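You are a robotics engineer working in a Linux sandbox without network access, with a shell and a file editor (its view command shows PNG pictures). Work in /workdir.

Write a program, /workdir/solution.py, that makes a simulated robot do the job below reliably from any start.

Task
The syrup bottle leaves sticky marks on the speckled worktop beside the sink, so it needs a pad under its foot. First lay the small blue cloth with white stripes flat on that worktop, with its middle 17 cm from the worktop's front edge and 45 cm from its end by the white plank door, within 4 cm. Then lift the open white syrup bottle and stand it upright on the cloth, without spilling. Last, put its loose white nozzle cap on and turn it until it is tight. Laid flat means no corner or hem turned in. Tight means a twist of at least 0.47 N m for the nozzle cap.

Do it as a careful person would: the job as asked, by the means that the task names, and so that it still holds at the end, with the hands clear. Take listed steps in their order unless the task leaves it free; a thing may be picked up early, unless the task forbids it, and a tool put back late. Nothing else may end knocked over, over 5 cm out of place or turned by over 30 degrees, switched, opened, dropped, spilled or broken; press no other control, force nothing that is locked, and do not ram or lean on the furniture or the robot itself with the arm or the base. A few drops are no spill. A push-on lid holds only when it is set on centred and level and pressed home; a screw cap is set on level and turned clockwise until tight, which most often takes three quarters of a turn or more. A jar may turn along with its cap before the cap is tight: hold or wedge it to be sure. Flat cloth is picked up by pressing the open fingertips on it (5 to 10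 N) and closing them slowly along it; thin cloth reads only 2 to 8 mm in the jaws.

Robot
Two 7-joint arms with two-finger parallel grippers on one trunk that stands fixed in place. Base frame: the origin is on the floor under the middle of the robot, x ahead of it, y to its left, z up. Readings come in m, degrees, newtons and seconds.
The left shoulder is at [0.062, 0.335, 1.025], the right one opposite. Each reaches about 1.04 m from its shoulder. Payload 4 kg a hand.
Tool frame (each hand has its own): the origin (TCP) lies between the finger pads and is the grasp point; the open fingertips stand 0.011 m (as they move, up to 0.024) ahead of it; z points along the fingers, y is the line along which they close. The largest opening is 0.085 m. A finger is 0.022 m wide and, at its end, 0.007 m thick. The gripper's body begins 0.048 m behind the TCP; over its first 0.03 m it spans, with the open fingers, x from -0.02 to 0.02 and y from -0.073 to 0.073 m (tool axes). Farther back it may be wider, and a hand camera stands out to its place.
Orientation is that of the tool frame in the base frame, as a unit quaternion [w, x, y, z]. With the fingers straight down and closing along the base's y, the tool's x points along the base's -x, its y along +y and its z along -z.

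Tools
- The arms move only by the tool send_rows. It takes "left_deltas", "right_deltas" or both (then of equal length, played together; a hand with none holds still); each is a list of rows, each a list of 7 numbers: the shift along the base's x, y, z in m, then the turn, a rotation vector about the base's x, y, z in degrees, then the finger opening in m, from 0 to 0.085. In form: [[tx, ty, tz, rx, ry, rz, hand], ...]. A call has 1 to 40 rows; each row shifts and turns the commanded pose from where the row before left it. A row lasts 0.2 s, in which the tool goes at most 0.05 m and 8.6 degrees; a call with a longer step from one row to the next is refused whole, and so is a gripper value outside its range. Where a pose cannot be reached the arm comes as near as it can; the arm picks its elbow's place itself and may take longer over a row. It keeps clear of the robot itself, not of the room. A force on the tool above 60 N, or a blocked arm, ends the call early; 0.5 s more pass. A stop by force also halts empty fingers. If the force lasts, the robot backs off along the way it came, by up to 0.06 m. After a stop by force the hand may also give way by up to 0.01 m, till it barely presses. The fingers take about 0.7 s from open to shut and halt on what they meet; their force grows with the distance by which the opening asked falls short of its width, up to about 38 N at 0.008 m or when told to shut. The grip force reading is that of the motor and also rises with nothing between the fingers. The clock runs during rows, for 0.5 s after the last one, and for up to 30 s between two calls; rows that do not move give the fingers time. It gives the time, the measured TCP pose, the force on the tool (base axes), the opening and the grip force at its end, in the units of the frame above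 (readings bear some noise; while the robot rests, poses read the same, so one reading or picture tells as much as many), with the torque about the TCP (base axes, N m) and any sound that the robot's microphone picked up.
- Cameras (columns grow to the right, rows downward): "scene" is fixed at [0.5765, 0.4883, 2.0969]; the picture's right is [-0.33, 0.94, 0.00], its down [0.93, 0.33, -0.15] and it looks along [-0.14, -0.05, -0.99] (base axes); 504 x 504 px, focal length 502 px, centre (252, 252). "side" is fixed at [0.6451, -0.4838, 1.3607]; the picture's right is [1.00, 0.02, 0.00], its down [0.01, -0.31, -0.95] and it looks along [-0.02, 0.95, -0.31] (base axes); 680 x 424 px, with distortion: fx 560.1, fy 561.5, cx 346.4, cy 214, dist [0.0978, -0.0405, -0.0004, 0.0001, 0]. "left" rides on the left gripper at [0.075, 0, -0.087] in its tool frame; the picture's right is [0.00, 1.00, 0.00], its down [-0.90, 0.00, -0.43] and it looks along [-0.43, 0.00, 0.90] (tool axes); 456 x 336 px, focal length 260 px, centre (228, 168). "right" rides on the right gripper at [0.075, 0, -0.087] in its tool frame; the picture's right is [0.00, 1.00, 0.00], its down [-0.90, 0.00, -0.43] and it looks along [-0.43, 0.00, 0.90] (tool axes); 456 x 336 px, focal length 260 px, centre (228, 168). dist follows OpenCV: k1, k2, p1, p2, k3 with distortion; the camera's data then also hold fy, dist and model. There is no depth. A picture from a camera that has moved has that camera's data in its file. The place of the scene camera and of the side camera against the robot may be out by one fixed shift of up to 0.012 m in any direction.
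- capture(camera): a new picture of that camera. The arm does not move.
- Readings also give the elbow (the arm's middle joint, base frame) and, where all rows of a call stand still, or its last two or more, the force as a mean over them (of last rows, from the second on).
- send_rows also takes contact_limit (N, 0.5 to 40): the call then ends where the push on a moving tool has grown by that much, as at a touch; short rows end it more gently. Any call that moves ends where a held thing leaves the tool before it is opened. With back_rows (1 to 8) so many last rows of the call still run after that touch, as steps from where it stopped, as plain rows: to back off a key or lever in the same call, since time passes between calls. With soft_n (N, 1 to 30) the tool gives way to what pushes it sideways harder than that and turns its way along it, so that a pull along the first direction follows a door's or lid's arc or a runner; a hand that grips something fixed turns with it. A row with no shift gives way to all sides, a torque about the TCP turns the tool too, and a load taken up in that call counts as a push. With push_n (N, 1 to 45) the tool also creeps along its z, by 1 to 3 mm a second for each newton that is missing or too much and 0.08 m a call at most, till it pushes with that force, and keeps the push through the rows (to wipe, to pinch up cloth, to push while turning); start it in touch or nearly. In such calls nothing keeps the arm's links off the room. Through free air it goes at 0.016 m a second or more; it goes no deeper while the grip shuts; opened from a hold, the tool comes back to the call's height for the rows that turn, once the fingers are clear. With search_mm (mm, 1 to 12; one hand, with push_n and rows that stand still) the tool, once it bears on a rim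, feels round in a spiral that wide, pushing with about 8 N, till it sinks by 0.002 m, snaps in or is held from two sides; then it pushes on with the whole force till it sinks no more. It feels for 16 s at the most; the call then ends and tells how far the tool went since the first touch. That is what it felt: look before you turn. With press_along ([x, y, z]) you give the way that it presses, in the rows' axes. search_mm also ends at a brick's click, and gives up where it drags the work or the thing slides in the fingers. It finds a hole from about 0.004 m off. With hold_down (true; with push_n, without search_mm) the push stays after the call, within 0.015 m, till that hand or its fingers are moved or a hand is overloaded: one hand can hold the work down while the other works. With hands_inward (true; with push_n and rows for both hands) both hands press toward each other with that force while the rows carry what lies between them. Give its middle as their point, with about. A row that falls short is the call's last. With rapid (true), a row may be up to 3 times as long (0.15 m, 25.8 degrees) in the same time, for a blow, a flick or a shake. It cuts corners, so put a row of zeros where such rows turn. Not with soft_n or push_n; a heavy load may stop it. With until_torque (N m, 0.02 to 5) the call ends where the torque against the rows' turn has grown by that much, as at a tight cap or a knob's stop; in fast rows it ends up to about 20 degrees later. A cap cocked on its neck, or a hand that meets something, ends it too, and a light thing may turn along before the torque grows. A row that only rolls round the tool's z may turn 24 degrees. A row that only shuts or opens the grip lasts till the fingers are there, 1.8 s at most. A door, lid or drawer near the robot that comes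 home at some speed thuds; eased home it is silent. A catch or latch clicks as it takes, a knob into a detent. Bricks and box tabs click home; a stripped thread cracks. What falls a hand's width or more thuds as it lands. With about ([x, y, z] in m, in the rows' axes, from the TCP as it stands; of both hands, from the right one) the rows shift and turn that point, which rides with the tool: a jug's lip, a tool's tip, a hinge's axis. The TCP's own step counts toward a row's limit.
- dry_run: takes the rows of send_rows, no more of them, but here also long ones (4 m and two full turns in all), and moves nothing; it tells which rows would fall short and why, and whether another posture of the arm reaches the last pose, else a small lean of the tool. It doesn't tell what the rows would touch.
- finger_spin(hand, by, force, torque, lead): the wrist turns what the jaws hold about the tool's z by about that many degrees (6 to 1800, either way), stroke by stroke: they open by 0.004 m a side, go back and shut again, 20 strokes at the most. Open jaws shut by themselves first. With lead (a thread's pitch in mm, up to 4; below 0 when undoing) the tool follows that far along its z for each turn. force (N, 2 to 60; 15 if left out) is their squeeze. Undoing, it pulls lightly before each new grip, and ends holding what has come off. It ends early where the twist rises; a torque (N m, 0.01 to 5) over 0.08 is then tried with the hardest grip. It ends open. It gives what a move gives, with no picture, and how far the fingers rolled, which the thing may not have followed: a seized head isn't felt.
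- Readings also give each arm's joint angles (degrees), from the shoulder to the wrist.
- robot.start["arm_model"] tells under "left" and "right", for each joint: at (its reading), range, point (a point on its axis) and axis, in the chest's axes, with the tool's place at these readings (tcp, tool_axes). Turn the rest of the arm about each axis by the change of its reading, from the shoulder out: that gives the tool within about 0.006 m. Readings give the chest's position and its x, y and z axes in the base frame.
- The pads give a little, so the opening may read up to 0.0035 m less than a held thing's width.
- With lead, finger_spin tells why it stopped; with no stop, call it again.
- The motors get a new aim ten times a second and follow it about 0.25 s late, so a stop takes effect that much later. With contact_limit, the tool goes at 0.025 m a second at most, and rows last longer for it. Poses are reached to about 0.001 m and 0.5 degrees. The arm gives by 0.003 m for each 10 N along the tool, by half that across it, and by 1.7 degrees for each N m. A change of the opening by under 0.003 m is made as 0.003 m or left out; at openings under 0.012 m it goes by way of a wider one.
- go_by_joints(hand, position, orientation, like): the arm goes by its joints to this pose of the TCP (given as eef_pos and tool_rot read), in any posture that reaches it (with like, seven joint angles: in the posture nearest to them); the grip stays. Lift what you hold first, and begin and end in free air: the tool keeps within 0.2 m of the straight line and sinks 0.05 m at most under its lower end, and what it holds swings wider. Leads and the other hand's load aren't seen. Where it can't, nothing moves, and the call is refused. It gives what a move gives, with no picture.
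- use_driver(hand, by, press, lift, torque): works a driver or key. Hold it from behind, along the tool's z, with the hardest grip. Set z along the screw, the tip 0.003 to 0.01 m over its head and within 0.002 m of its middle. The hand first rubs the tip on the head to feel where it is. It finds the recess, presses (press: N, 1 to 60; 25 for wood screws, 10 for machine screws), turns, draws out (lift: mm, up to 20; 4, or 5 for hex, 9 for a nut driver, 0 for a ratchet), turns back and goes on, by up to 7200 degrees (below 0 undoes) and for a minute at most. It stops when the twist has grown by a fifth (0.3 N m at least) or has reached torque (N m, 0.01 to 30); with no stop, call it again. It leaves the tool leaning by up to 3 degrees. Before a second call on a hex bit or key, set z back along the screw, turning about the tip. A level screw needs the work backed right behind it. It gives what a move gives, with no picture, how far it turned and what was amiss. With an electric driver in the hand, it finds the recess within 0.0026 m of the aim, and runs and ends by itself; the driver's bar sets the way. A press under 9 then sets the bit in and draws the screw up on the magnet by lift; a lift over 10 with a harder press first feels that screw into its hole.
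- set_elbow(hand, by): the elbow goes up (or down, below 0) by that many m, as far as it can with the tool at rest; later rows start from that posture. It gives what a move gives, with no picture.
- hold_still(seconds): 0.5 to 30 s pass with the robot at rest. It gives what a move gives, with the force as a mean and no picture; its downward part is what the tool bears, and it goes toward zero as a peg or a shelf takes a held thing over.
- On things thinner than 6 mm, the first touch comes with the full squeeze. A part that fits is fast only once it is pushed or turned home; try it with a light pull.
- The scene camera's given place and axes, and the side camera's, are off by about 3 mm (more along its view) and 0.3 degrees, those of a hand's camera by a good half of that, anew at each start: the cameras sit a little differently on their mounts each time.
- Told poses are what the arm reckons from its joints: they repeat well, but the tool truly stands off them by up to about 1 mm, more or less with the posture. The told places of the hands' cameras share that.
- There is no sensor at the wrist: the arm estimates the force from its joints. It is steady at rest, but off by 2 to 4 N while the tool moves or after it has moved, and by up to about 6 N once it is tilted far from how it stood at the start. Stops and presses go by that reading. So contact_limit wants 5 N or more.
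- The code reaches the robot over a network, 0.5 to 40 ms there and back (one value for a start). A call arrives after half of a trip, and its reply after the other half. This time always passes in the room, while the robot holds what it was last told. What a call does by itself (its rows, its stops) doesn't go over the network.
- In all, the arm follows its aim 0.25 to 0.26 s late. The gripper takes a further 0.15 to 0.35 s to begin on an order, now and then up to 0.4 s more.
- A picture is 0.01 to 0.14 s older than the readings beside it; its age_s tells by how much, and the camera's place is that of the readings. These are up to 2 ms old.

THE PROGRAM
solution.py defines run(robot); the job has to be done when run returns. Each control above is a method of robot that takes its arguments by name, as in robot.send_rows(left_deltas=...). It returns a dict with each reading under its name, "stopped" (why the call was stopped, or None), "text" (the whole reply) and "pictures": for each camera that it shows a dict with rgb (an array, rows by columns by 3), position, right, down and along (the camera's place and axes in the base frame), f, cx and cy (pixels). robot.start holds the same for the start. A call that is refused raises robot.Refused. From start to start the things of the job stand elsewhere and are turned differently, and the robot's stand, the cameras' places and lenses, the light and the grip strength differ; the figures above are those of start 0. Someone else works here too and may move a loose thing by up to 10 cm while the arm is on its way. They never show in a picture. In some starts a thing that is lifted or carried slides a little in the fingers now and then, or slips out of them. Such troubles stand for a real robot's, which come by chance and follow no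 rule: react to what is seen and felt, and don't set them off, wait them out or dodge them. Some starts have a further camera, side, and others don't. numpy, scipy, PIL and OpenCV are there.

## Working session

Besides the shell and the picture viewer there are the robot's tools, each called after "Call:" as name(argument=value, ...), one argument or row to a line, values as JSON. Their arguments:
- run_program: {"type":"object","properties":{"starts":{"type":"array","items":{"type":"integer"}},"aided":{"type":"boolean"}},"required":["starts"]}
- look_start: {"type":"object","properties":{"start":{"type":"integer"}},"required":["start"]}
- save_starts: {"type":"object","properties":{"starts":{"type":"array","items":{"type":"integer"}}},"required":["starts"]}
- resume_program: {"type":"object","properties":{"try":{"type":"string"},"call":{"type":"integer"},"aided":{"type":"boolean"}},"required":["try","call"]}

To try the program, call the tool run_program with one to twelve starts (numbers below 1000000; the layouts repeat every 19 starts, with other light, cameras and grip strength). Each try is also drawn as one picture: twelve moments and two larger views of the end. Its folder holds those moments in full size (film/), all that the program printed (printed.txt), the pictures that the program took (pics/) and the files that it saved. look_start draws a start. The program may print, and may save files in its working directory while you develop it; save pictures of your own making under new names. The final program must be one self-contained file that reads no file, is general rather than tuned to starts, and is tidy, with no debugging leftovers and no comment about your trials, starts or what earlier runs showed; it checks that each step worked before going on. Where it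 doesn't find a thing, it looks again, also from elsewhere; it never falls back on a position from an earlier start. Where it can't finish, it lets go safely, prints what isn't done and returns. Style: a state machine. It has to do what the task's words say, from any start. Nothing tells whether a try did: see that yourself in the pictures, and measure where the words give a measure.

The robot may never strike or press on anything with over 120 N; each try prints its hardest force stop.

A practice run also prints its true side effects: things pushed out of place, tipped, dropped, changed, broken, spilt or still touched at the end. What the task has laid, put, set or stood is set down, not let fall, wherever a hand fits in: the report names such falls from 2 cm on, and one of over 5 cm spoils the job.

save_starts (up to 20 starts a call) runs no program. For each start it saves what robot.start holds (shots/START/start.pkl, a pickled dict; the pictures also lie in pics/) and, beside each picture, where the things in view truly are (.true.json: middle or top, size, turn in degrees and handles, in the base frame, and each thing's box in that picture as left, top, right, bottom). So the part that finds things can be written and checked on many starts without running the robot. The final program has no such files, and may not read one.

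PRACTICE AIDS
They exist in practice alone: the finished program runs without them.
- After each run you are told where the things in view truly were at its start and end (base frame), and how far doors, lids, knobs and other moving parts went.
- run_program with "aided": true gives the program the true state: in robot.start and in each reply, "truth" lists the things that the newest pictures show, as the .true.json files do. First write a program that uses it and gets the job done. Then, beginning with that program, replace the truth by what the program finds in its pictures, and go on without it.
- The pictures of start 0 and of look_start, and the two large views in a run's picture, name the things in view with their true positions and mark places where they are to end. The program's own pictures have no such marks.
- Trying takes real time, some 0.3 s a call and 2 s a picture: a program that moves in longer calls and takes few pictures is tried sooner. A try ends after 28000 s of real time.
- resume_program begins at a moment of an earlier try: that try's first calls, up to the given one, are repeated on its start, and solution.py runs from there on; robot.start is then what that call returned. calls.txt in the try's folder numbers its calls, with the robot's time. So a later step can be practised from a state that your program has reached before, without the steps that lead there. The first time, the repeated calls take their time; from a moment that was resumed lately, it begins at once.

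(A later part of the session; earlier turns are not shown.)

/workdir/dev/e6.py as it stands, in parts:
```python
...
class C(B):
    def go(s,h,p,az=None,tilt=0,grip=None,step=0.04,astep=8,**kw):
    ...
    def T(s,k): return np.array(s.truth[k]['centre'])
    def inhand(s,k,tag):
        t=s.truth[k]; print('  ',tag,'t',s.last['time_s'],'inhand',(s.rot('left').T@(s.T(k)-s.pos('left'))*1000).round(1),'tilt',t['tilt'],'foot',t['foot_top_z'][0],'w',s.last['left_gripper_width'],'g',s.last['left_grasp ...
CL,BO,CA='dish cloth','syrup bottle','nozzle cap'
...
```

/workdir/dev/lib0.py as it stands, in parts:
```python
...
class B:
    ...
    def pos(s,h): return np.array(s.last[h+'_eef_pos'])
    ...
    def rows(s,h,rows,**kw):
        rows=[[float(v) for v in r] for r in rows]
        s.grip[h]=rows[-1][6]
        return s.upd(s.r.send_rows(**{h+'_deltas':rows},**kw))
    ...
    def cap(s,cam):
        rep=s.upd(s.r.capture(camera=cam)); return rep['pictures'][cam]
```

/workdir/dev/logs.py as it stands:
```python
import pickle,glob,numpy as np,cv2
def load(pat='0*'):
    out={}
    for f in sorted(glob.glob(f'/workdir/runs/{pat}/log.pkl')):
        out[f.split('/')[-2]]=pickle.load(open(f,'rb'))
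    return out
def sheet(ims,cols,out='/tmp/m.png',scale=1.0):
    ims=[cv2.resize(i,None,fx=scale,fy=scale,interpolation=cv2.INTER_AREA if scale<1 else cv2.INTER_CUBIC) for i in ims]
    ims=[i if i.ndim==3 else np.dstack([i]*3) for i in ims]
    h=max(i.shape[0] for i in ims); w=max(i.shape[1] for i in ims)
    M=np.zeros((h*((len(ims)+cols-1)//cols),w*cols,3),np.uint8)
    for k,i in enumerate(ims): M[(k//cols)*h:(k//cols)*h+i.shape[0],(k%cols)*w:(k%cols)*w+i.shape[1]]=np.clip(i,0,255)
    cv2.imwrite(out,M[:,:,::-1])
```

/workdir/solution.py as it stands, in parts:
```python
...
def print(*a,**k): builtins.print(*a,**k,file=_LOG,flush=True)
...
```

Call:
run_program(
  starts=[7,8,9,10,11,12,13,14,15,16,17,18],
  aided=true,
)

```text
start 7: the program ran to its end; ended at 128 s after 73 calls; force stops 0; side effects: none; picture: runs/008_start7/film.png
truly, at the start (base frame, m): dish cloth middle [0.753, 0.397, 0.911], its own corners [[0.691, 0.465, 0.913], [0.688, 0.34, 0.912], [0.813, 0.332, 0.911], [0.815, 0.457, 0.912]], 100% lying open; left counter worktop top [0.688, 0.518, 0.91], turned -90.0 degrees; syrup bottle middle [0.483, 0.594, 0.983], turned 46.0 degrees; nozzle cap middle [0.53, 0.26, 0.94], turned 90.0 degrees
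truly, at the end (base frame, m): dish cloth middle [0.558, 0.417, 0.911], its own corners [[0.496, 0.485, 0.913], [0.493, 0.36, 0.912], [0.618, 0.352, 0.911], [0.62, 0.477, 0.912]], 100% lying open; left counter worktop top [0.688, 0.518, 0.91], turned -90.0 degrees; syrup bottle middle [0.559, 0.418, 0.984], turned 54.0 degrees; nozzle cap middle [0.559, 0.418, 1.07], turned -57.0 degrees
truly, parts that move: second light switch rocker turns from -7 (shut) to 7 (open) degrees: 7 at the start, 7 to 7 on the way, 7 at the end; light switch rocker turns from -7 (shut) to 7 (open) degrees: 7 at the start, 7 to 7 on the way, 7 at the end; fridge switch rocker turns from -7 (shut) to 7 (open) degrees: 7 at the start, 7 to 7 on the way, 7 at the end

start 8: the program ran to its end; ended at 124 s after 73 calls; force stops 0; side effects: none; picture: runs/008_start8/film.png
truly, at the start (base frame, m): dish cloth middle [0.704, 0.397, 0.911], its own corners [[0.641, 0.465, 0.913], [0.639, 0.34, 0.912], [0.763, 0.331, 0.911], [0.766, 0.457, 0.912]], 100% lying open; left counter worktop top [0.638, 0.518, 0.91], turned -90.0 degrees; syrup bottle middle [0.51, 0.546, 0.983], turned 85.0 degrees; nozzle cap middle [0.48, 0.26, 0.94], turned 90.0 degrees
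truly, at the end (base frame, m): dish cloth middle [0.511, 0.397, 0.911], its own corners [[0.448, 0.464, 0.913], [0.446, 0.339, 0.912], [0.57, 0.33, 0.911], [0.573, 0.456, 0.912]], 100% lying open; left counter worktop top [0.638, 0.518, 0.91], turned -90.0 degrees; syrup bottle middle [0.512, 0.396, 0.984], turned 57.0 degrees; nozzle cap middle [0.511, 0.396, 1.07], turned 99.0 degrees
truly, parts that move: second light switch rocker turns from -7 (shut) to 7 (open) degrees: 7 at the start, 7 to 7 on the way, 7 at the end; light switch rocker turns from -7 (shut) to 7 (open) degrees: 7 at the start, 7 to 7 on the way, 7 at the end

start 9: the program ran to its end; ended at 147 s after 73 calls; force stops 0; side effects: none; picture: runs/008_start9/film.png
truly, at the start (base frame, m): dish cloth middle [0.754, 0.397, 0.911], its own corners [[0.691, 0.465, 0.913], [0.689, 0.34, 0.912], [0.813, 0.331, 0.911], [0.816, 0.457, 0.912]], 100% lying open; left counter worktop top [0.688, 0.518, 0.91], turned -90.0 degrees; syrup bottle middle [0.632, 0.525, 0.983], turned 4.0 degrees; nozzle cap middle [0.53, 0.26, 0.94], turned 90.0 degrees
truly, at the end (base frame, m): dish cloth middle [0.558, 0.396, 0.911], its own corners [[0.496, 0.464, 0.913], [0.493, 0.339, 0.912], [0.618, 0.331, 0.911], [0.62, 0.456, 0.912]], 100% lying open; left counter worktop top [0.688, 0.518, 0.91], turned -90.0 degrees; syrup bottle middle [0.559, 0.398, 0.984], turned 56.0 degrees; nozzle cap middle [0.553, 0.396, 1.076], turned 75.0 degrees

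start 10: the program ran to its end; ended at 124 s after 73 calls; force stops 0; side effects: none; picture: runs/008_start10/film.png
truly, at the start (base frame, m): dish cloth middle [0.703, 0.347, 0.911], its own corners [[0.641, 0.415, 0.913], [0.639, 0.29, 0.912], [0.763, 0.282, 0.911], [0.765, 0.407, 0.912]], 100% lying open; left counter worktop top [0.638, 0.468, 0.91], turned -90.0 degrees; syrup bottle middle [0.512, 0.603, 0.983], turned -8.0 degrees; nozzle cap middle [0.48, 0.21, 0.94], turned 90.0 degrees
truly, at the end (base frame, m): dish cloth middle [0.512, 0.367, 0.911], its own corners [[0.45, 0.435, 0.913], [0.447, 0.309, 0.912], [0.572, 0.301, 0.911], [0.574, 0.426, 0.912]], 100% lying open; left counter worktop top [0.638, 0.468, 0.91], turned -90.0 degrees; syrup bottle middle [0.51, 0.369, 0.984], turned 51.0 degrees; nozzle cap middle [0.51, 0.369, 1.074], turned 2.0 degrees
truly, parts that move: second light switch rocker turns from -7 (shut) to 7 (open) degrees: 7 at the start, 7 to 7 on the way, 7 at the end; light switch rocker turns from -7 (shut) to 7 (open) degrees: 7 at the start, 7 to 7 on the way, 7 at the end; fridge switch rocker turns from -7 (shut) to 7 (open) degrees: 7 at the start, 7 to 7 on the way, 7 at the end

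start 11: the program ran to its end; ended at 130 s after 73 calls; force stops 0; side effects: none; picture: runs/008_start11/film.png
truly, at the start (base frame, m): dish cloth middle [0.753, 0.347, 0.911], its own corners [[0.691, 0.415, 0.913], [0.689, 0.29, 0.912], [0.813, 0.282, 0.911], [0.815, 0.407, 0.912]], 100% lying open; left counter worktop top [0.688, 0.468, 0.91], turned -90.0 degrees; syrup bottle middle [0.562, 0.62, 0.983], turned -78.0 degrees; nozzle cap middle [0.53, 0.21, 0.94], turned 90.0 degrees; tap spout middle [0.85, -0.179, 1.182], turned to 0.0 degrees (shut 0.0, open 60.0)
truly, at the end (base frame, m): dish cloth middle [0.561, 0.368, 0.911], its own corners [[0.499, 0.436, 0.913], [0.496, 0.311, 0.912], [0.62, 0.302, 0.911], [0.623, 0.427, 0.912]], 100% lying open; left counter worktop top [0.688, 0.468, 0.91], turned -90.0 degrees; syrup bottle middle [0.559, 0.369, 0.984], turned -126.0 degrees; nozzle cap middle [0.559, 0.369, 1.07], turned 101.0 degrees
truly, parts that move: tap spout turns from 0 (shut) to 60 (open) degrees: 0 at the start, 0 to 0 on the way, 0 at the end

start 12: the program ran to its end; ended at 129 s after 73 calls; force stops 0; side effects: none; picture: runs/008_start12/film.png
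truly, at the start (base frame, m): dish cloth middle [0.704, 0.397, 0.911], its own corners [[0.641, 0.465, 0.913], [0.639, 0.34, 0.912], [0.763, 0.331, 0.911], [0.766, 0.457, 0.912]], 100% lying open; left counter worktop top [0.638, 0.518, 0.91], turned -90.0 degrees; syrup bottle middle [0.56, 0.611, 0.983], turned -149.0 degrees; nozzle cap middle [0.48, 0.26, 0.94], turned 90.0 degrees; tap spout middle [0.8, -0.129, 1.182], turned to 0.0 degrees (shut 0.0, open 60.0)
truly, at the end (base frame, m): dish cloth middle [0.51, 0.417, 0.911], its own corners [[0.448, 0.484, 0.913], [0.445, 0.359, 0.912], [0.57, 0.351, 0.911], [0.573, 0.476, 0.912]], 100% lying open; left counter worktop top [0.638, 0.518, 0.91], turned -90.0 degrees; syrup bottle middle [0.511, 0.417, 0.984], turned -121.0 degrees; nozzle cap middle [0.511, 0.417, 1.07], turned 93.0 degrees
truly, parts that move: tap spout turns from 0 (shut) to 60 (open) degrees: 0 at the start, 0 to 0 on the way, 0 at the end; second light switch rocker turns from -7 (shut) to 7 (open) degrees: 7 at the start, 7 to 7 on the way, 7 at the end; light switch rocker turns from -7 (shut) to 7 (open) degrees: 7 at the start, 7 to 7 on the way, 7 at the end

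start 13: the program ran to its end; ended at 136 s after 73 calls; force stops 0; side effects: none; picture: runs/008_start13/film.png
truly, at the start (base frame, m): dish cloth middle [0.704, 0.397, 0.911], its own corners [[0.641, 0.465, 0.913], [0.639, 0.34, 0.912], [0.763, 0.331, 0.911], [0.766, 0.457, 0.912]], 100% lying open; left counter worktop top [0.638, 0.518, 0.91], turned -90.0 degrees; syrup bottle middle [0.481, 0.534, 0.983], turned -43.0 degrees; nozzle cap middle [0.48, 0.26, 0.94], turned 90.0 degrees
truly, at the end (base frame, m): dish cloth middle [0.508, 0.397, 0.911], its own corners [[0.444, 0.463, 0.913], [0.445, 0.338, 0.912], [0.57, 0.333, 0.911], [0.569, 0.458, 0.912]], 100% lying open; left counter worktop top [0.638, 0.518, 0.91], turned -90.0 degrees; syrup bottle middle [0.511, 0.395, 0.984], turned -125.0 degrees; nozzle cap middle [0.511, 0.395, 1.07], turned -37.0 degrees

start 14: the program ran to its end; ended at 136 s after 73 calls; force stops 0; side effects: none; picture: runs/008_start14/film.png
truly, at the start (base frame, m): dish cloth middle [0.704, 0.347, 0.911], its own corners [[0.641, 0.415, 0.913], [0.639, 0.29, 0.912], [0.763, 0.281, 0.911], [0.766, 0.407, 0.912]], 100% lying open; left counter worktop top [0.638, 0.468, 0.91], turned -90.0 degrees; syrup bottle middle [0.653, 0.513, 0.983], turned -143.0 degrees; nozzle cap middle [0.48, 0.21, 0.94], turned 90.0 degrees
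truly, at the end (base frame, m): dish cloth middle [0.51, 0.368, 0.911], its own corners [[0.447, 0.435, 0.913], [0.445, 0.31, 0.912], [0.569, 0.302, 0.911], [0.572, 0.428, 0.912]], 100% lying open; left counter worktop top [0.638, 0.468, 0.91], turned -90.0 degrees; syrup bottle middle [0.511, 0.369, 0.984], turned -123.0 degrees; nozzle cap middle [0.511, 0.369, 1.07], turned -73.0 degrees
truly, parts that move: second light switch rocker turns from -7 (shut) to 7 (open) degrees: 7 at the start, 7 to 7 on the way, 7 at the end; light switch rocker turns from -7 (shut) to 7 (open) degrees: 7 at the start, 7 to 7 on the way, 7 at the end; fridge switch rocker turns from -7 (shut) to 7 (open) degrees: 7 at the start, 7 to 7 on the way, 7 at the end

start 15: the program ran to its end; ended at 132 s after 73 calls; force stops 0; side effects: none; picture: runs/008_start15/film.png
truly, at the start (base frame, m): dish cloth middle [0.754, 0.447, 0.911], its own corners [[0.691, 0.515, 0.913], [0.689, 0.39, 0.912], [0.813, 0.381, 0.911], [0.816, 0.507, 0.912]], 100% lying open; left counter worktop top [0.688, 0.568, 0.91], turned -90.0 degrees; syrup bottle middle [0.527, 0.683, 0.983], turned -60.0 degrees; nozzle cap middle [0.53, 0.31, 0.94], turned 90.0 degrees; tap spout middle [0.85, -0.079, 1.182], turned to 0.0 degrees (shut 0.0, open 60.0)
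truly, at the end (base frame, m): dish cloth middle [0.558, 0.467, 0.911], its own corners [[0.496, 0.534, 0.913], [0.493, 0.409, 0.912], [0.618, 0.401, 0.911], [0.62, 0.527, 0.912]], 100% lying open; left counter worktop top [0.688, 0.568, 0.91], turned -90.0 degrees; syrup bottle middle [0.557, 0.465, 0.984], turned -129.0 degrees; nozzle cap middle [0.557, 0.465, 1.07], turned -37.0 degrees
truly, parts that move: tap spout turns from 0 (shut) to 60 (open) degrees: 0 at the start, 0 to 0 on the way, 0 at the end; second light switch rocker turns from -7 (shut) to 7 (open) degrees: 7 at the start, 7 to 7 on the way, 7 at the end; light switch rocker turns from -7 (shut) to 7 (open) degrees: 7 at the start, 7 to 7 on the way, 7 at the end; fridge switch rocker turns from -7 (shut) to 7 (open) degrees: 7 at the start, 7 to 7 on the way, 7 at the end

start 16: the program ran to its end; ended at 127 s after 73 calls; force stops 0; side effects: none; picture: runs/008_start16/film.png
truly, at the start (base frame, m): dish cloth middle [0.704, 0.347, 0.911], its own corners [[0.641, 0.415, 0.913], [0.639, 0.29, 0.912], [0.763, 0.281, 0.911], [0.766, 0.407, 0.912]], 100% lying open; left counter worktop top [0.638, 0.468, 0.91], turned -90.0 degrees; syrup bottle middle [0.552, 0.544, 0.983], turned 30.0 degrees; nozzle cap middle [0.48, 0.21, 0.94], turned 90.0 degrees
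truly, at the end (base frame, m): dish cloth middle [0.511, 0.367, 0.911], its own corners [[0.448, 0.434, 0.913], [0.446, 0.309, 0.912], [0.57, 0.301, 0.911], [0.573, 0.426, 0.912]], 100% lying open; left counter worktop top [0.638, 0.468, 0.91], turned -90.0 degrees; syrup bottle middle [0.512, 0.366, 0.984], turned 65.0 degrees; nozzle cap middle [0.512, 0.366, 1.07], turned 99.0 degrees
truly, parts that move: second light switch rocker turns from -7 (shut) to 7 (open) degrees: 7 at the start, 7 to 7 on the way, 7 at the end; light switch rocker turns from -7 (shut) to 7 (open) degrees: 7 at the start, 7 to 7 on the way, 7 at the end; fridge switch rocker turns from -7 (shut) to 7 (open) degrees: 7 at the start, 7 to 7 on the way, 7 at the end

start 17: the program ran to its end; ended at 122 s after 73 calls; force stops 0; side effects: none; picture: runs/008_start17/film.png
truly, at the start (base frame, m): dish cloth middle [0.703, 0.347, 0.911], its own corners [[0.641, 0.415, 0.913], [0.639, 0.29, 0.912], [0.763, 0.282, 0.911], [0.765, 0.407, 0.912]], 100% lying open; left counter worktop top [0.638, 0.468, 0.91], turned -90.0 degrees; syrup bottle middle [0.644, 0.506, 0.983], turned -43.0 degrees; nozzle cap middle [0.48, 0.21, 0.94], turned 90.0 degrees; tap spout middle [0.8, -0.179, 1.182], turned to 0.0 degrees (shut 0.0, open 60.0)
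truly, at the end (base frame, m): dish cloth middle [0.508, 0.368, 0.911], its own corners [[0.445, 0.435, 0.913], [0.444, 0.31, 0.912], [0.568, 0.302, 0.911], [0.57, 0.428, 0.912]], 100% lying open; left counter worktop top [0.638, 0.468, 0.91], turned -90.0 degrees; syrup bottle middle [0.509, 0.366, 0.984], turned -125.0 degrees; nozzle cap middle [0.509, 0.366, 1.07], turned 99.0 degrees
truly, parts that move: tap spout turns from 0 (shut) to 60 (open) degrees: 0 at the start, 0 to 0 on the way, 0 at the end

start 18: the program ran to its end; ended at 129 s after 73 calls; force stops 0; side effects: none; picture: runs/008_start18/film.png
truly, at the start (base frame, m): dish cloth middle [0.754, 0.447, 0.911], its own corners [[0.691, 0.515, 0.913], [0.689, 0.39, 0.912], [0.813, 0.381, 0.911], [0.816, 0.507, 0.912]], 100% lying open; left counter worktop top [0.688, 0.568, 0.91], turned -90.0 degrees; syrup bottle middle [0.587, 0.564, 0.983], turned -25.0 degrees; nozzle cap middle [0.53, 0.31, 0.94], turned 90.0 degrees; tap spout middle [0.85, -0.079, 1.182], turned to 0.0 degrees (shut 0.0, open 60.0)
truly, at the end (base frame, m): dish cloth middle [0.56, 0.447, 0.911], its own corners [[0.497, 0.515, 0.913], [0.495, 0.39, 0.912], [0.619, 0.381, 0.911], [0.622, 0.507, 0.912]], 100% lying open; left counter worktop top [0.688, 0.568, 0.91], turned -90.0 degrees; syrup bottle middle [0.562, 0.446, 0.984], turned 58.0 degrees; nozzle cap middle [0.562, 0.446, 1.07], turned -51.0 degrees
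truly, parts that move: tap spout turns from 0 (shut) to 60 (open) degrees: 0 at the start, 0 to 0 on the way, 0 at the end; second light switch rocker turns from -7 (shut) to 7 (open) degrees: 7 at the start, 7 to 7 on the way, 7 at the end; light switch rocker turns from -7 (shut) to 7 (open) degrees: 7 at the start, 7 to 7 on the way, 7 at the end
```

```bash
cd /workdir/runs; grep -H 'MOVED\|!' 008*/log.txt | cut -c1-220; for d in 008*; do echo -n "$d: "; grep -E '  (carried|cabove|cseat) |rolled' $d/log.txt | sed -E 's/ t [0-9.]+ inhand//; s/ w .*//; s/, .strokes.*stopped//' | tr -s ' ' | tr '\n' '|' | cut -c1-210; echo; done | grep -v '^$'; cat 008_start9/log.txt 008_start10/log.txt | grep '  c[a-z]* t' | cut -c1-90
```

```text
008_start10:  carried [-27.8 -0.5 74.5] tilt 0 foot 0.937| cabove [ 1.3 -0. -2.5] tilt 1 foot 1.064| cseat [ 0.6 0.5 -2.5] tilt 1 foot 1.057|['fingers rolled: 350.0': the grip shut on nothing']|
008_start11:  carried [-31.3 1.1 78.2] tilt 0 foot 0.934| cabove [-0.7 0. -4.1] tilt 0 foot 1.065| cseat [-1. 0.6 -4.4] tilt 0 foot 1.044|['fingers rolled: 352.0': the twist at the wrist rose to the torque asked for']|
008_start12:  carried [-29.5 -1. 75.2] tilt 1 foot 0.937| cabove [-0.4 0. -3.1] tilt 0 foot 1.064| cseat [ 0.1 -0.1 -3.4] tilt 0 foot 1.044|['fingers rolled: 352.0': the twist at the wrist rose to the torque asked for']|
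008_start13:  carried [-29.1 0.2 75.5] tilt 0 foot 0.937| cabove [-0.8 0.2 -4.4] tilt 0 foot 1.065| cseat [-0.8 -0.2 -4. ] tilt 0 foot 1.057|['fingers rolled: 452.0': the twist at the wrist rose to the torque asked for']|
008_start14:  carried [-29. -0.1 74.8] tilt 1 foot 0.936| cabove [ 0.6 -0.4 -2.7] tilt 0 foot 1.064| cseat [ 0.3 -0.2 -2.9] tilt 0 foot 1.057|['fingers rolled: 492.0': the twist at the wrist rose to the torque asked for']|
008_start15:  carried [-30.1 0. 75.4] tilt 0 foot 0.935| cabove [-0.3 0.6 -3.2] tilt 0 foot 1.064| cseat [ 0.4 -0. -3.4] tilt 0 foot 1.057|['fingers rolled: 452.0': the twist at the wrist rose to the torque asked for']|
008_start16:  carried [-30.2 1.1 75.9] tilt 1 foot 0.934| cabove [ 1. 0.1 -3.8] tilt 0 foot 1.065| cseat [ 0.4 -0.1 -3.4] tilt 1 foot 1.044|['fingers rolled: 351.0': the twist at the wrist rose to the torque asked for']|
008_start17:  carried [-30.7 0. 77. ] tilt 0 foot 0.935| cabove [-0.2 0.6 -3.6] tilt 0 foot 1.065| cseat [-0.4 0.2 -3.4] tilt 0 foot 1.044|['fingers rolled: 312.0': the twist at the wrist rose to the torque asked for']|
008_start18:  carried [-30.8 1.3 76.8] tilt 1 foot 0.934| cabove [ 0. -0.3 -4.2] tilt 0 foot 1.065| cseat [ 0.4 -0.5 -4.9] tilt 0 foot 1.057|['fingers rolled: 472.0': the twist at the wrist rose to the torque asked for']|
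008_start7:  carried [-28.9 0.1 75.4] tilt 0 foot 0.937| cabove [-0.2 -0.1 -2.8] tilt 0 foot 1.064| cseat [ 0.3 0.2 -3.2] tilt 0 foot 1.057|['fingers rolled: 472.0': the twist at the wrist rose to the torque asked for']|
008_start8:  carried [-28.9 0.1 74.9] tilt 0 foot 0.936| cabove [ 1.2 1.4 -3.3] tilt 0 foot 1.065| cseat [ 0.7 1.6 -3.7] tilt 0 foot 1.044|['fingers rolled: 312.0': the twist at the wrist rose to the torque asked for']|
008_start9:  carried [-29.3 -1.6 76. ] tilt 1 foot 0.936| cabove [ 0.3 1. -2.9] tilt 1 foot 1.064| cseat [ 0.7 1.4 -3. ] tilt 1 foot 1.057|['fingers rolled: 720.0', 'strokes: 6']|
   carried t 35.6 inhand [-29.3  -1.6  76. ] tilt 1 foot 0.936 w 0.0258 g 37.6
   cgrip t 55.9 inhand [ 0.5  1.1 -3.1] tilt 0 foot 0.91 w 0.0343 g 37.8
   clift t 57.1 inhand [ 0.5  0.9 -3.3] tilt 0 foot 0.94 w 0.0343 g 37.9
   cup t 58.8 inhand [ 0.5  0.2 -2.4] tilt 0 foot 1.088 w 0.0343 g 37.8
   cover t 60.4 inhand [ 0.6  0.2 -3.1] tilt 0 foot 1.086 w 0.0343 g 37.5
   cneck t 75.5 inhand [ 0.7  0.4 -3.2] tilt 0 foot 1.086 w 0.0343 g 38.0
   cabove t 77.6 inhand [ 0.3  1.  -2.9] tilt 1 foot 1.064 w 0.0343 g 38.0
   cseat t 79.4 inhand [ 0.7  1.4 -3. ] tilt 1 foot 1.057 w 0.0343 g 37.8
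   cspun t 141.0 inhand [-4.8  5.3  7.7] tilt 0 foot 1.046 w 0.0513 g 0.0
   carried t 35.9 inhand [-27.8  -0.5  74.5] tilt 0 foot 0.937 w 0.0265 g 40.6
   cgrip t 55.4 inhand [ 0.8  0.1 -2.5] tilt 0 foot 0.91 w 0.0345 g 40.4
   clift t 56.5 inhand [ 0.7 -0.2 -2.2] tilt 0 foot 0.94 w 0.0345 g 40.2
   cup t 58.8 inhand [ 0.7  0.6 -2.6] tilt 0 foot 1.086 w 0.034 g 40.4
   cover t 60.3 inhand [ 0.6  0.2 -2.4] tilt 0 foot 1.086 w 0.034 g 40.4
   cneck t 75.4 inhand [ 1.1 -0.4 -2.7] tilt 0 foot 1.086 w 0.034 g 40.9
   cabove t 78.3 inhand [ 1.3 -0.  -2.5] tilt 1 foot 1.064 w 0.034 g 40.5
   cseat t 80.1 inhand [ 0.6  0.5 -2.5] tilt 1 foot 1.057 w 0.034 g 40.5
   cspun t 117.8 inhand [-0.9  0.  15.1] tilt 0 foot 1.044 w 0.0189 g 40.1
```

```bash
cd /workdir/dev; sed -n '60,66p' ../runs/008_start9/calls.txt | tr '\n' ';'; sed -n '1,/^CL,BO,CA/p' e6.py > lib1.py; cat > e7.py <<'EOF'
def extra(rep): print('   ',[k[:150] for k in rep['text'].split('\n') if not k.startswith(('left_','right_','chest','time','left joints'))])
def run(robot):
    b=C(robot); b.log=[]; b.moving={CA,BO}; b.grip['left']=0; b.grip['right']=0
    b.cap('left'); p0=b.pos('left')+[*(b.T(BO)-b.T(CA))[:2],0]; p0[2]=1.089
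    for off in ([0.0015,0],[0,-0.002],[-0.002,0.002],[0.003,0.003]):
        b.go('left',p0+[*off,0],-30,0,step=0.01)
        b.go('left',b.pos('left')-[0,0,0.03],step=0.002,contact_limit=5); z0=b.pos('left')[2]; t=b.last['time_s']
        rep=b.rows('left',[[0,0,0,0,0,0,0]]*5,push_n=6,search_mm=6); extra(rep)
        b.cap('left'); print(off,'z0',z0,'z',b.pos('left')[2],'dt',round(b.last['time_s']-t,1),'F',b.last['left_force'],'xy',b.pos('left')[:2]-p0[:2],'cap-bot',(b.T(CA)-b.T(BO))); b.inhand(CA,'s')
        b.go('left',[*b.pos('left')[:2],1.089],step=0.004); b.cap('left'); print('  up',b.T(BO),b.truth[BO]['tilt']); b.inhand(CA,'u')
EOF
cat lib0.py lib1.py e7.py > ../solution.py
```

```text
60 75.5 s capture;61 76.5 s send_rows;62 77.6 s send_rows;63 77.6 s capture;64 79.4 s send_rows;65 79.5 s capture;66 141.0 s finger_spin;
```

Call:
resume_program(
  try="008_start9",
  call=62,
  aided=true,
)

```text
start 9: the program ran to its end; ended at 147 s after 25 calls; force stops 0; side effects: syrup strawberry is still touched; syrup strawberry/cap is still touched; picture: runs/009_start9/film.png
truly, at the start (base frame, m): dish cloth middle [0.754, 0.397, 0.911], its own corners [[0.691, 0.465, 0.913], [0.689, 0.34, 0.912], [0.813, 0.331, 0.911], [0.816, 0.457, 0.912]], 100% lying open; left counter worktop top [0.688, 0.518, 0.91], turned -90.0 degrees; syrup bottle middle [0.632, 0.525, 0.983], turned 4.0 degrees; nozzle cap middle [0.53, 0.26, 0.94], turned 90.0 degrees
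truly, at the end (base frame, m): dish cloth middle [0.561, 0.395, 0.911], its own corners [[0.501, 0.465, 0.913], [0.493, 0.34, 0.912], [0.617, 0.326, 0.911], [0.625, 0.451, 0.912]], 100% lying open; left counter worktop top [0.688, 0.518, 0.91], turned -90.0 degrees; syrup bottle middle [0.559, 0.396, 0.984], turned 57.0 degrees; nozzle cap middle [0.569, 0.398, 1.089], turned 90.0 degrees
    ['the left tool went since the first touch: [-0.001, -0.0018, -0.013]', 'stopped in row 5 (left hand): it sank and bears again, or is held from two sides; the commanded pose is now the measured one']
[0.0015, 0] z0 1.0837 z 1.0708 dt 5.4 F [0.3, 1.3, 1.3] xy [-0.0001 -0.0014] cap-bot [0.   0.   0.09]
   s t 85.4 inhand [ 0.2  0.5 -3.2] tilt 1 foot 1.044 w 0.0343 g 37.6
  up [0.559 0.396 0.984] 1
   u t 87.0 inhand [ 0.3  0.5 -2.9] tilt 1 foot 1.062 w 0.0343 g 37.4
    ['the left tool went since the first touch: [0.0039, -0.0032, 0.0]']
[0, -0.002] z0 1.0707 z 1.0706 dt 17.1 F [-2.8, 6.3, 5.9] xy [ 0.0043 -0.005 ] cap-bot [ 0.    -0.001  0.09 ]
   s t 107.8 inhand [ 0.1  1.1 -3.4] tilt 1 foot 1.044 w 0.0343 g 37.7
  up [0.559 0.396 0.984] 1
   u t 109.4 inhand [ 0.7  0.3 -3.2] tilt 1 foot 1.06 w 0.0343 g 37.5
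    ['the left tool went since the first touch: [0.0003, -0.0045, -0.013]', 'stopped in row 5 (left hand): it sank and bears again, or is held from two sides; the commanded pose is now the measured one']
[-0.002, 0.002] z0 1.084 z 1.0706 dt 12.7 F [-0.8, 0.5, 1.3] xy [-0.0016 -0.0011] cap-bot [0.   0.   0.09]
   s t 124.6 inhand [ 0.8  0.5 -3.4] tilt 1 foot 1.044 w 0.034 g 38.2
  up [0.559 0.396 0.984] 0
   u t 126.2 inhand [-0.   0.8 -2.9] tilt 1 foot 1.062 w 0.034 g 37.4
    ['the left tool went since the first touch: [0.0056, -0.0024, -0.0004]']
[0.003, 0.003] z0 1.0838 z 1.0831 dt 17.2 F [-1.0, 2.6, 6.0] xy [0.0093 0.0006] cap-bot [0.01  0.002 0.103]
   s t 145.7 inhand [ 0.7  0.3 -3.9] tilt 1 foot 1.056 w 0.034 g 37.3
  up [0.559 0.396 0.984] 0
   u t 146.7 inhand [ 0.4  0.3 -3.3] tilt 1 foot 1.059 w 0.034 g 37.9
```

```bash
cd /workdir/dev; python3 -c "
from logs import *
L=load('00[78]*')
print({r[9:]:(L[r][0]['pic']['f'],L[r][0]['pic']['rgb'].shape[:2],'dist' in L[r][0]['pic']) for r in L})
ims=[]
for r in ['007_start2','008_start8','008_start13','008_start16']:
    e=[e for e in L[r] if e['tag']=='survey2'][0]
    rgb=e['pic']['rgb'].astype(np.float32)
    s=cv2.GaussianBlur(rgb,(0,0),1.5)+8
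    lg=np.log(s); 
    a=lg[...,0]-lg[...,1]; b=lg[...,2]-lg[...,1]
    a-=np.median(a); b-=np.median(b)
    g=np.log(rgb.mean(2)+8); hp=np.abs(cv2.GaussianBlur(g,(0,0),0.7)-cv2.GaussianBlur(g,(0,0),2.0))
    E=cv2.medianBlur(np.clip(hp/np.median(hp)*60,0,255).astype(np.uint8),7)
    ims+=[rgb,128+a*1500,128+b*1500,E*2.0]
sheet(ims,4,scale=0.8)"
```

```text
{'1': (260.0, (336, 456), False), '2': (260.0, (336, 456), False), '3': (260.0, (336, 456), False), '4': (260.0, (336, 456), False), '5': (260.0, (336, 456), False), '6': (260.0, (336, 456), False), '10': (260.0, (336, 456), False), '11': (260.0, (336, 456), False), '12': (260.0, (336, 456), False), '13': (260.0, (336, 456), False), '14': (260.0, (336, 456), False), '15': (260.0, (336, 456), False), '16': (260.0, (336, 456), False), '17': (260.0, (336, 456), False), '18': (260.0, (336, 456), False), '7': (260.0, (336, 456), False), '8': (260.0, (336, 456), False), '9': (260.0, (336, 456), False)}
```

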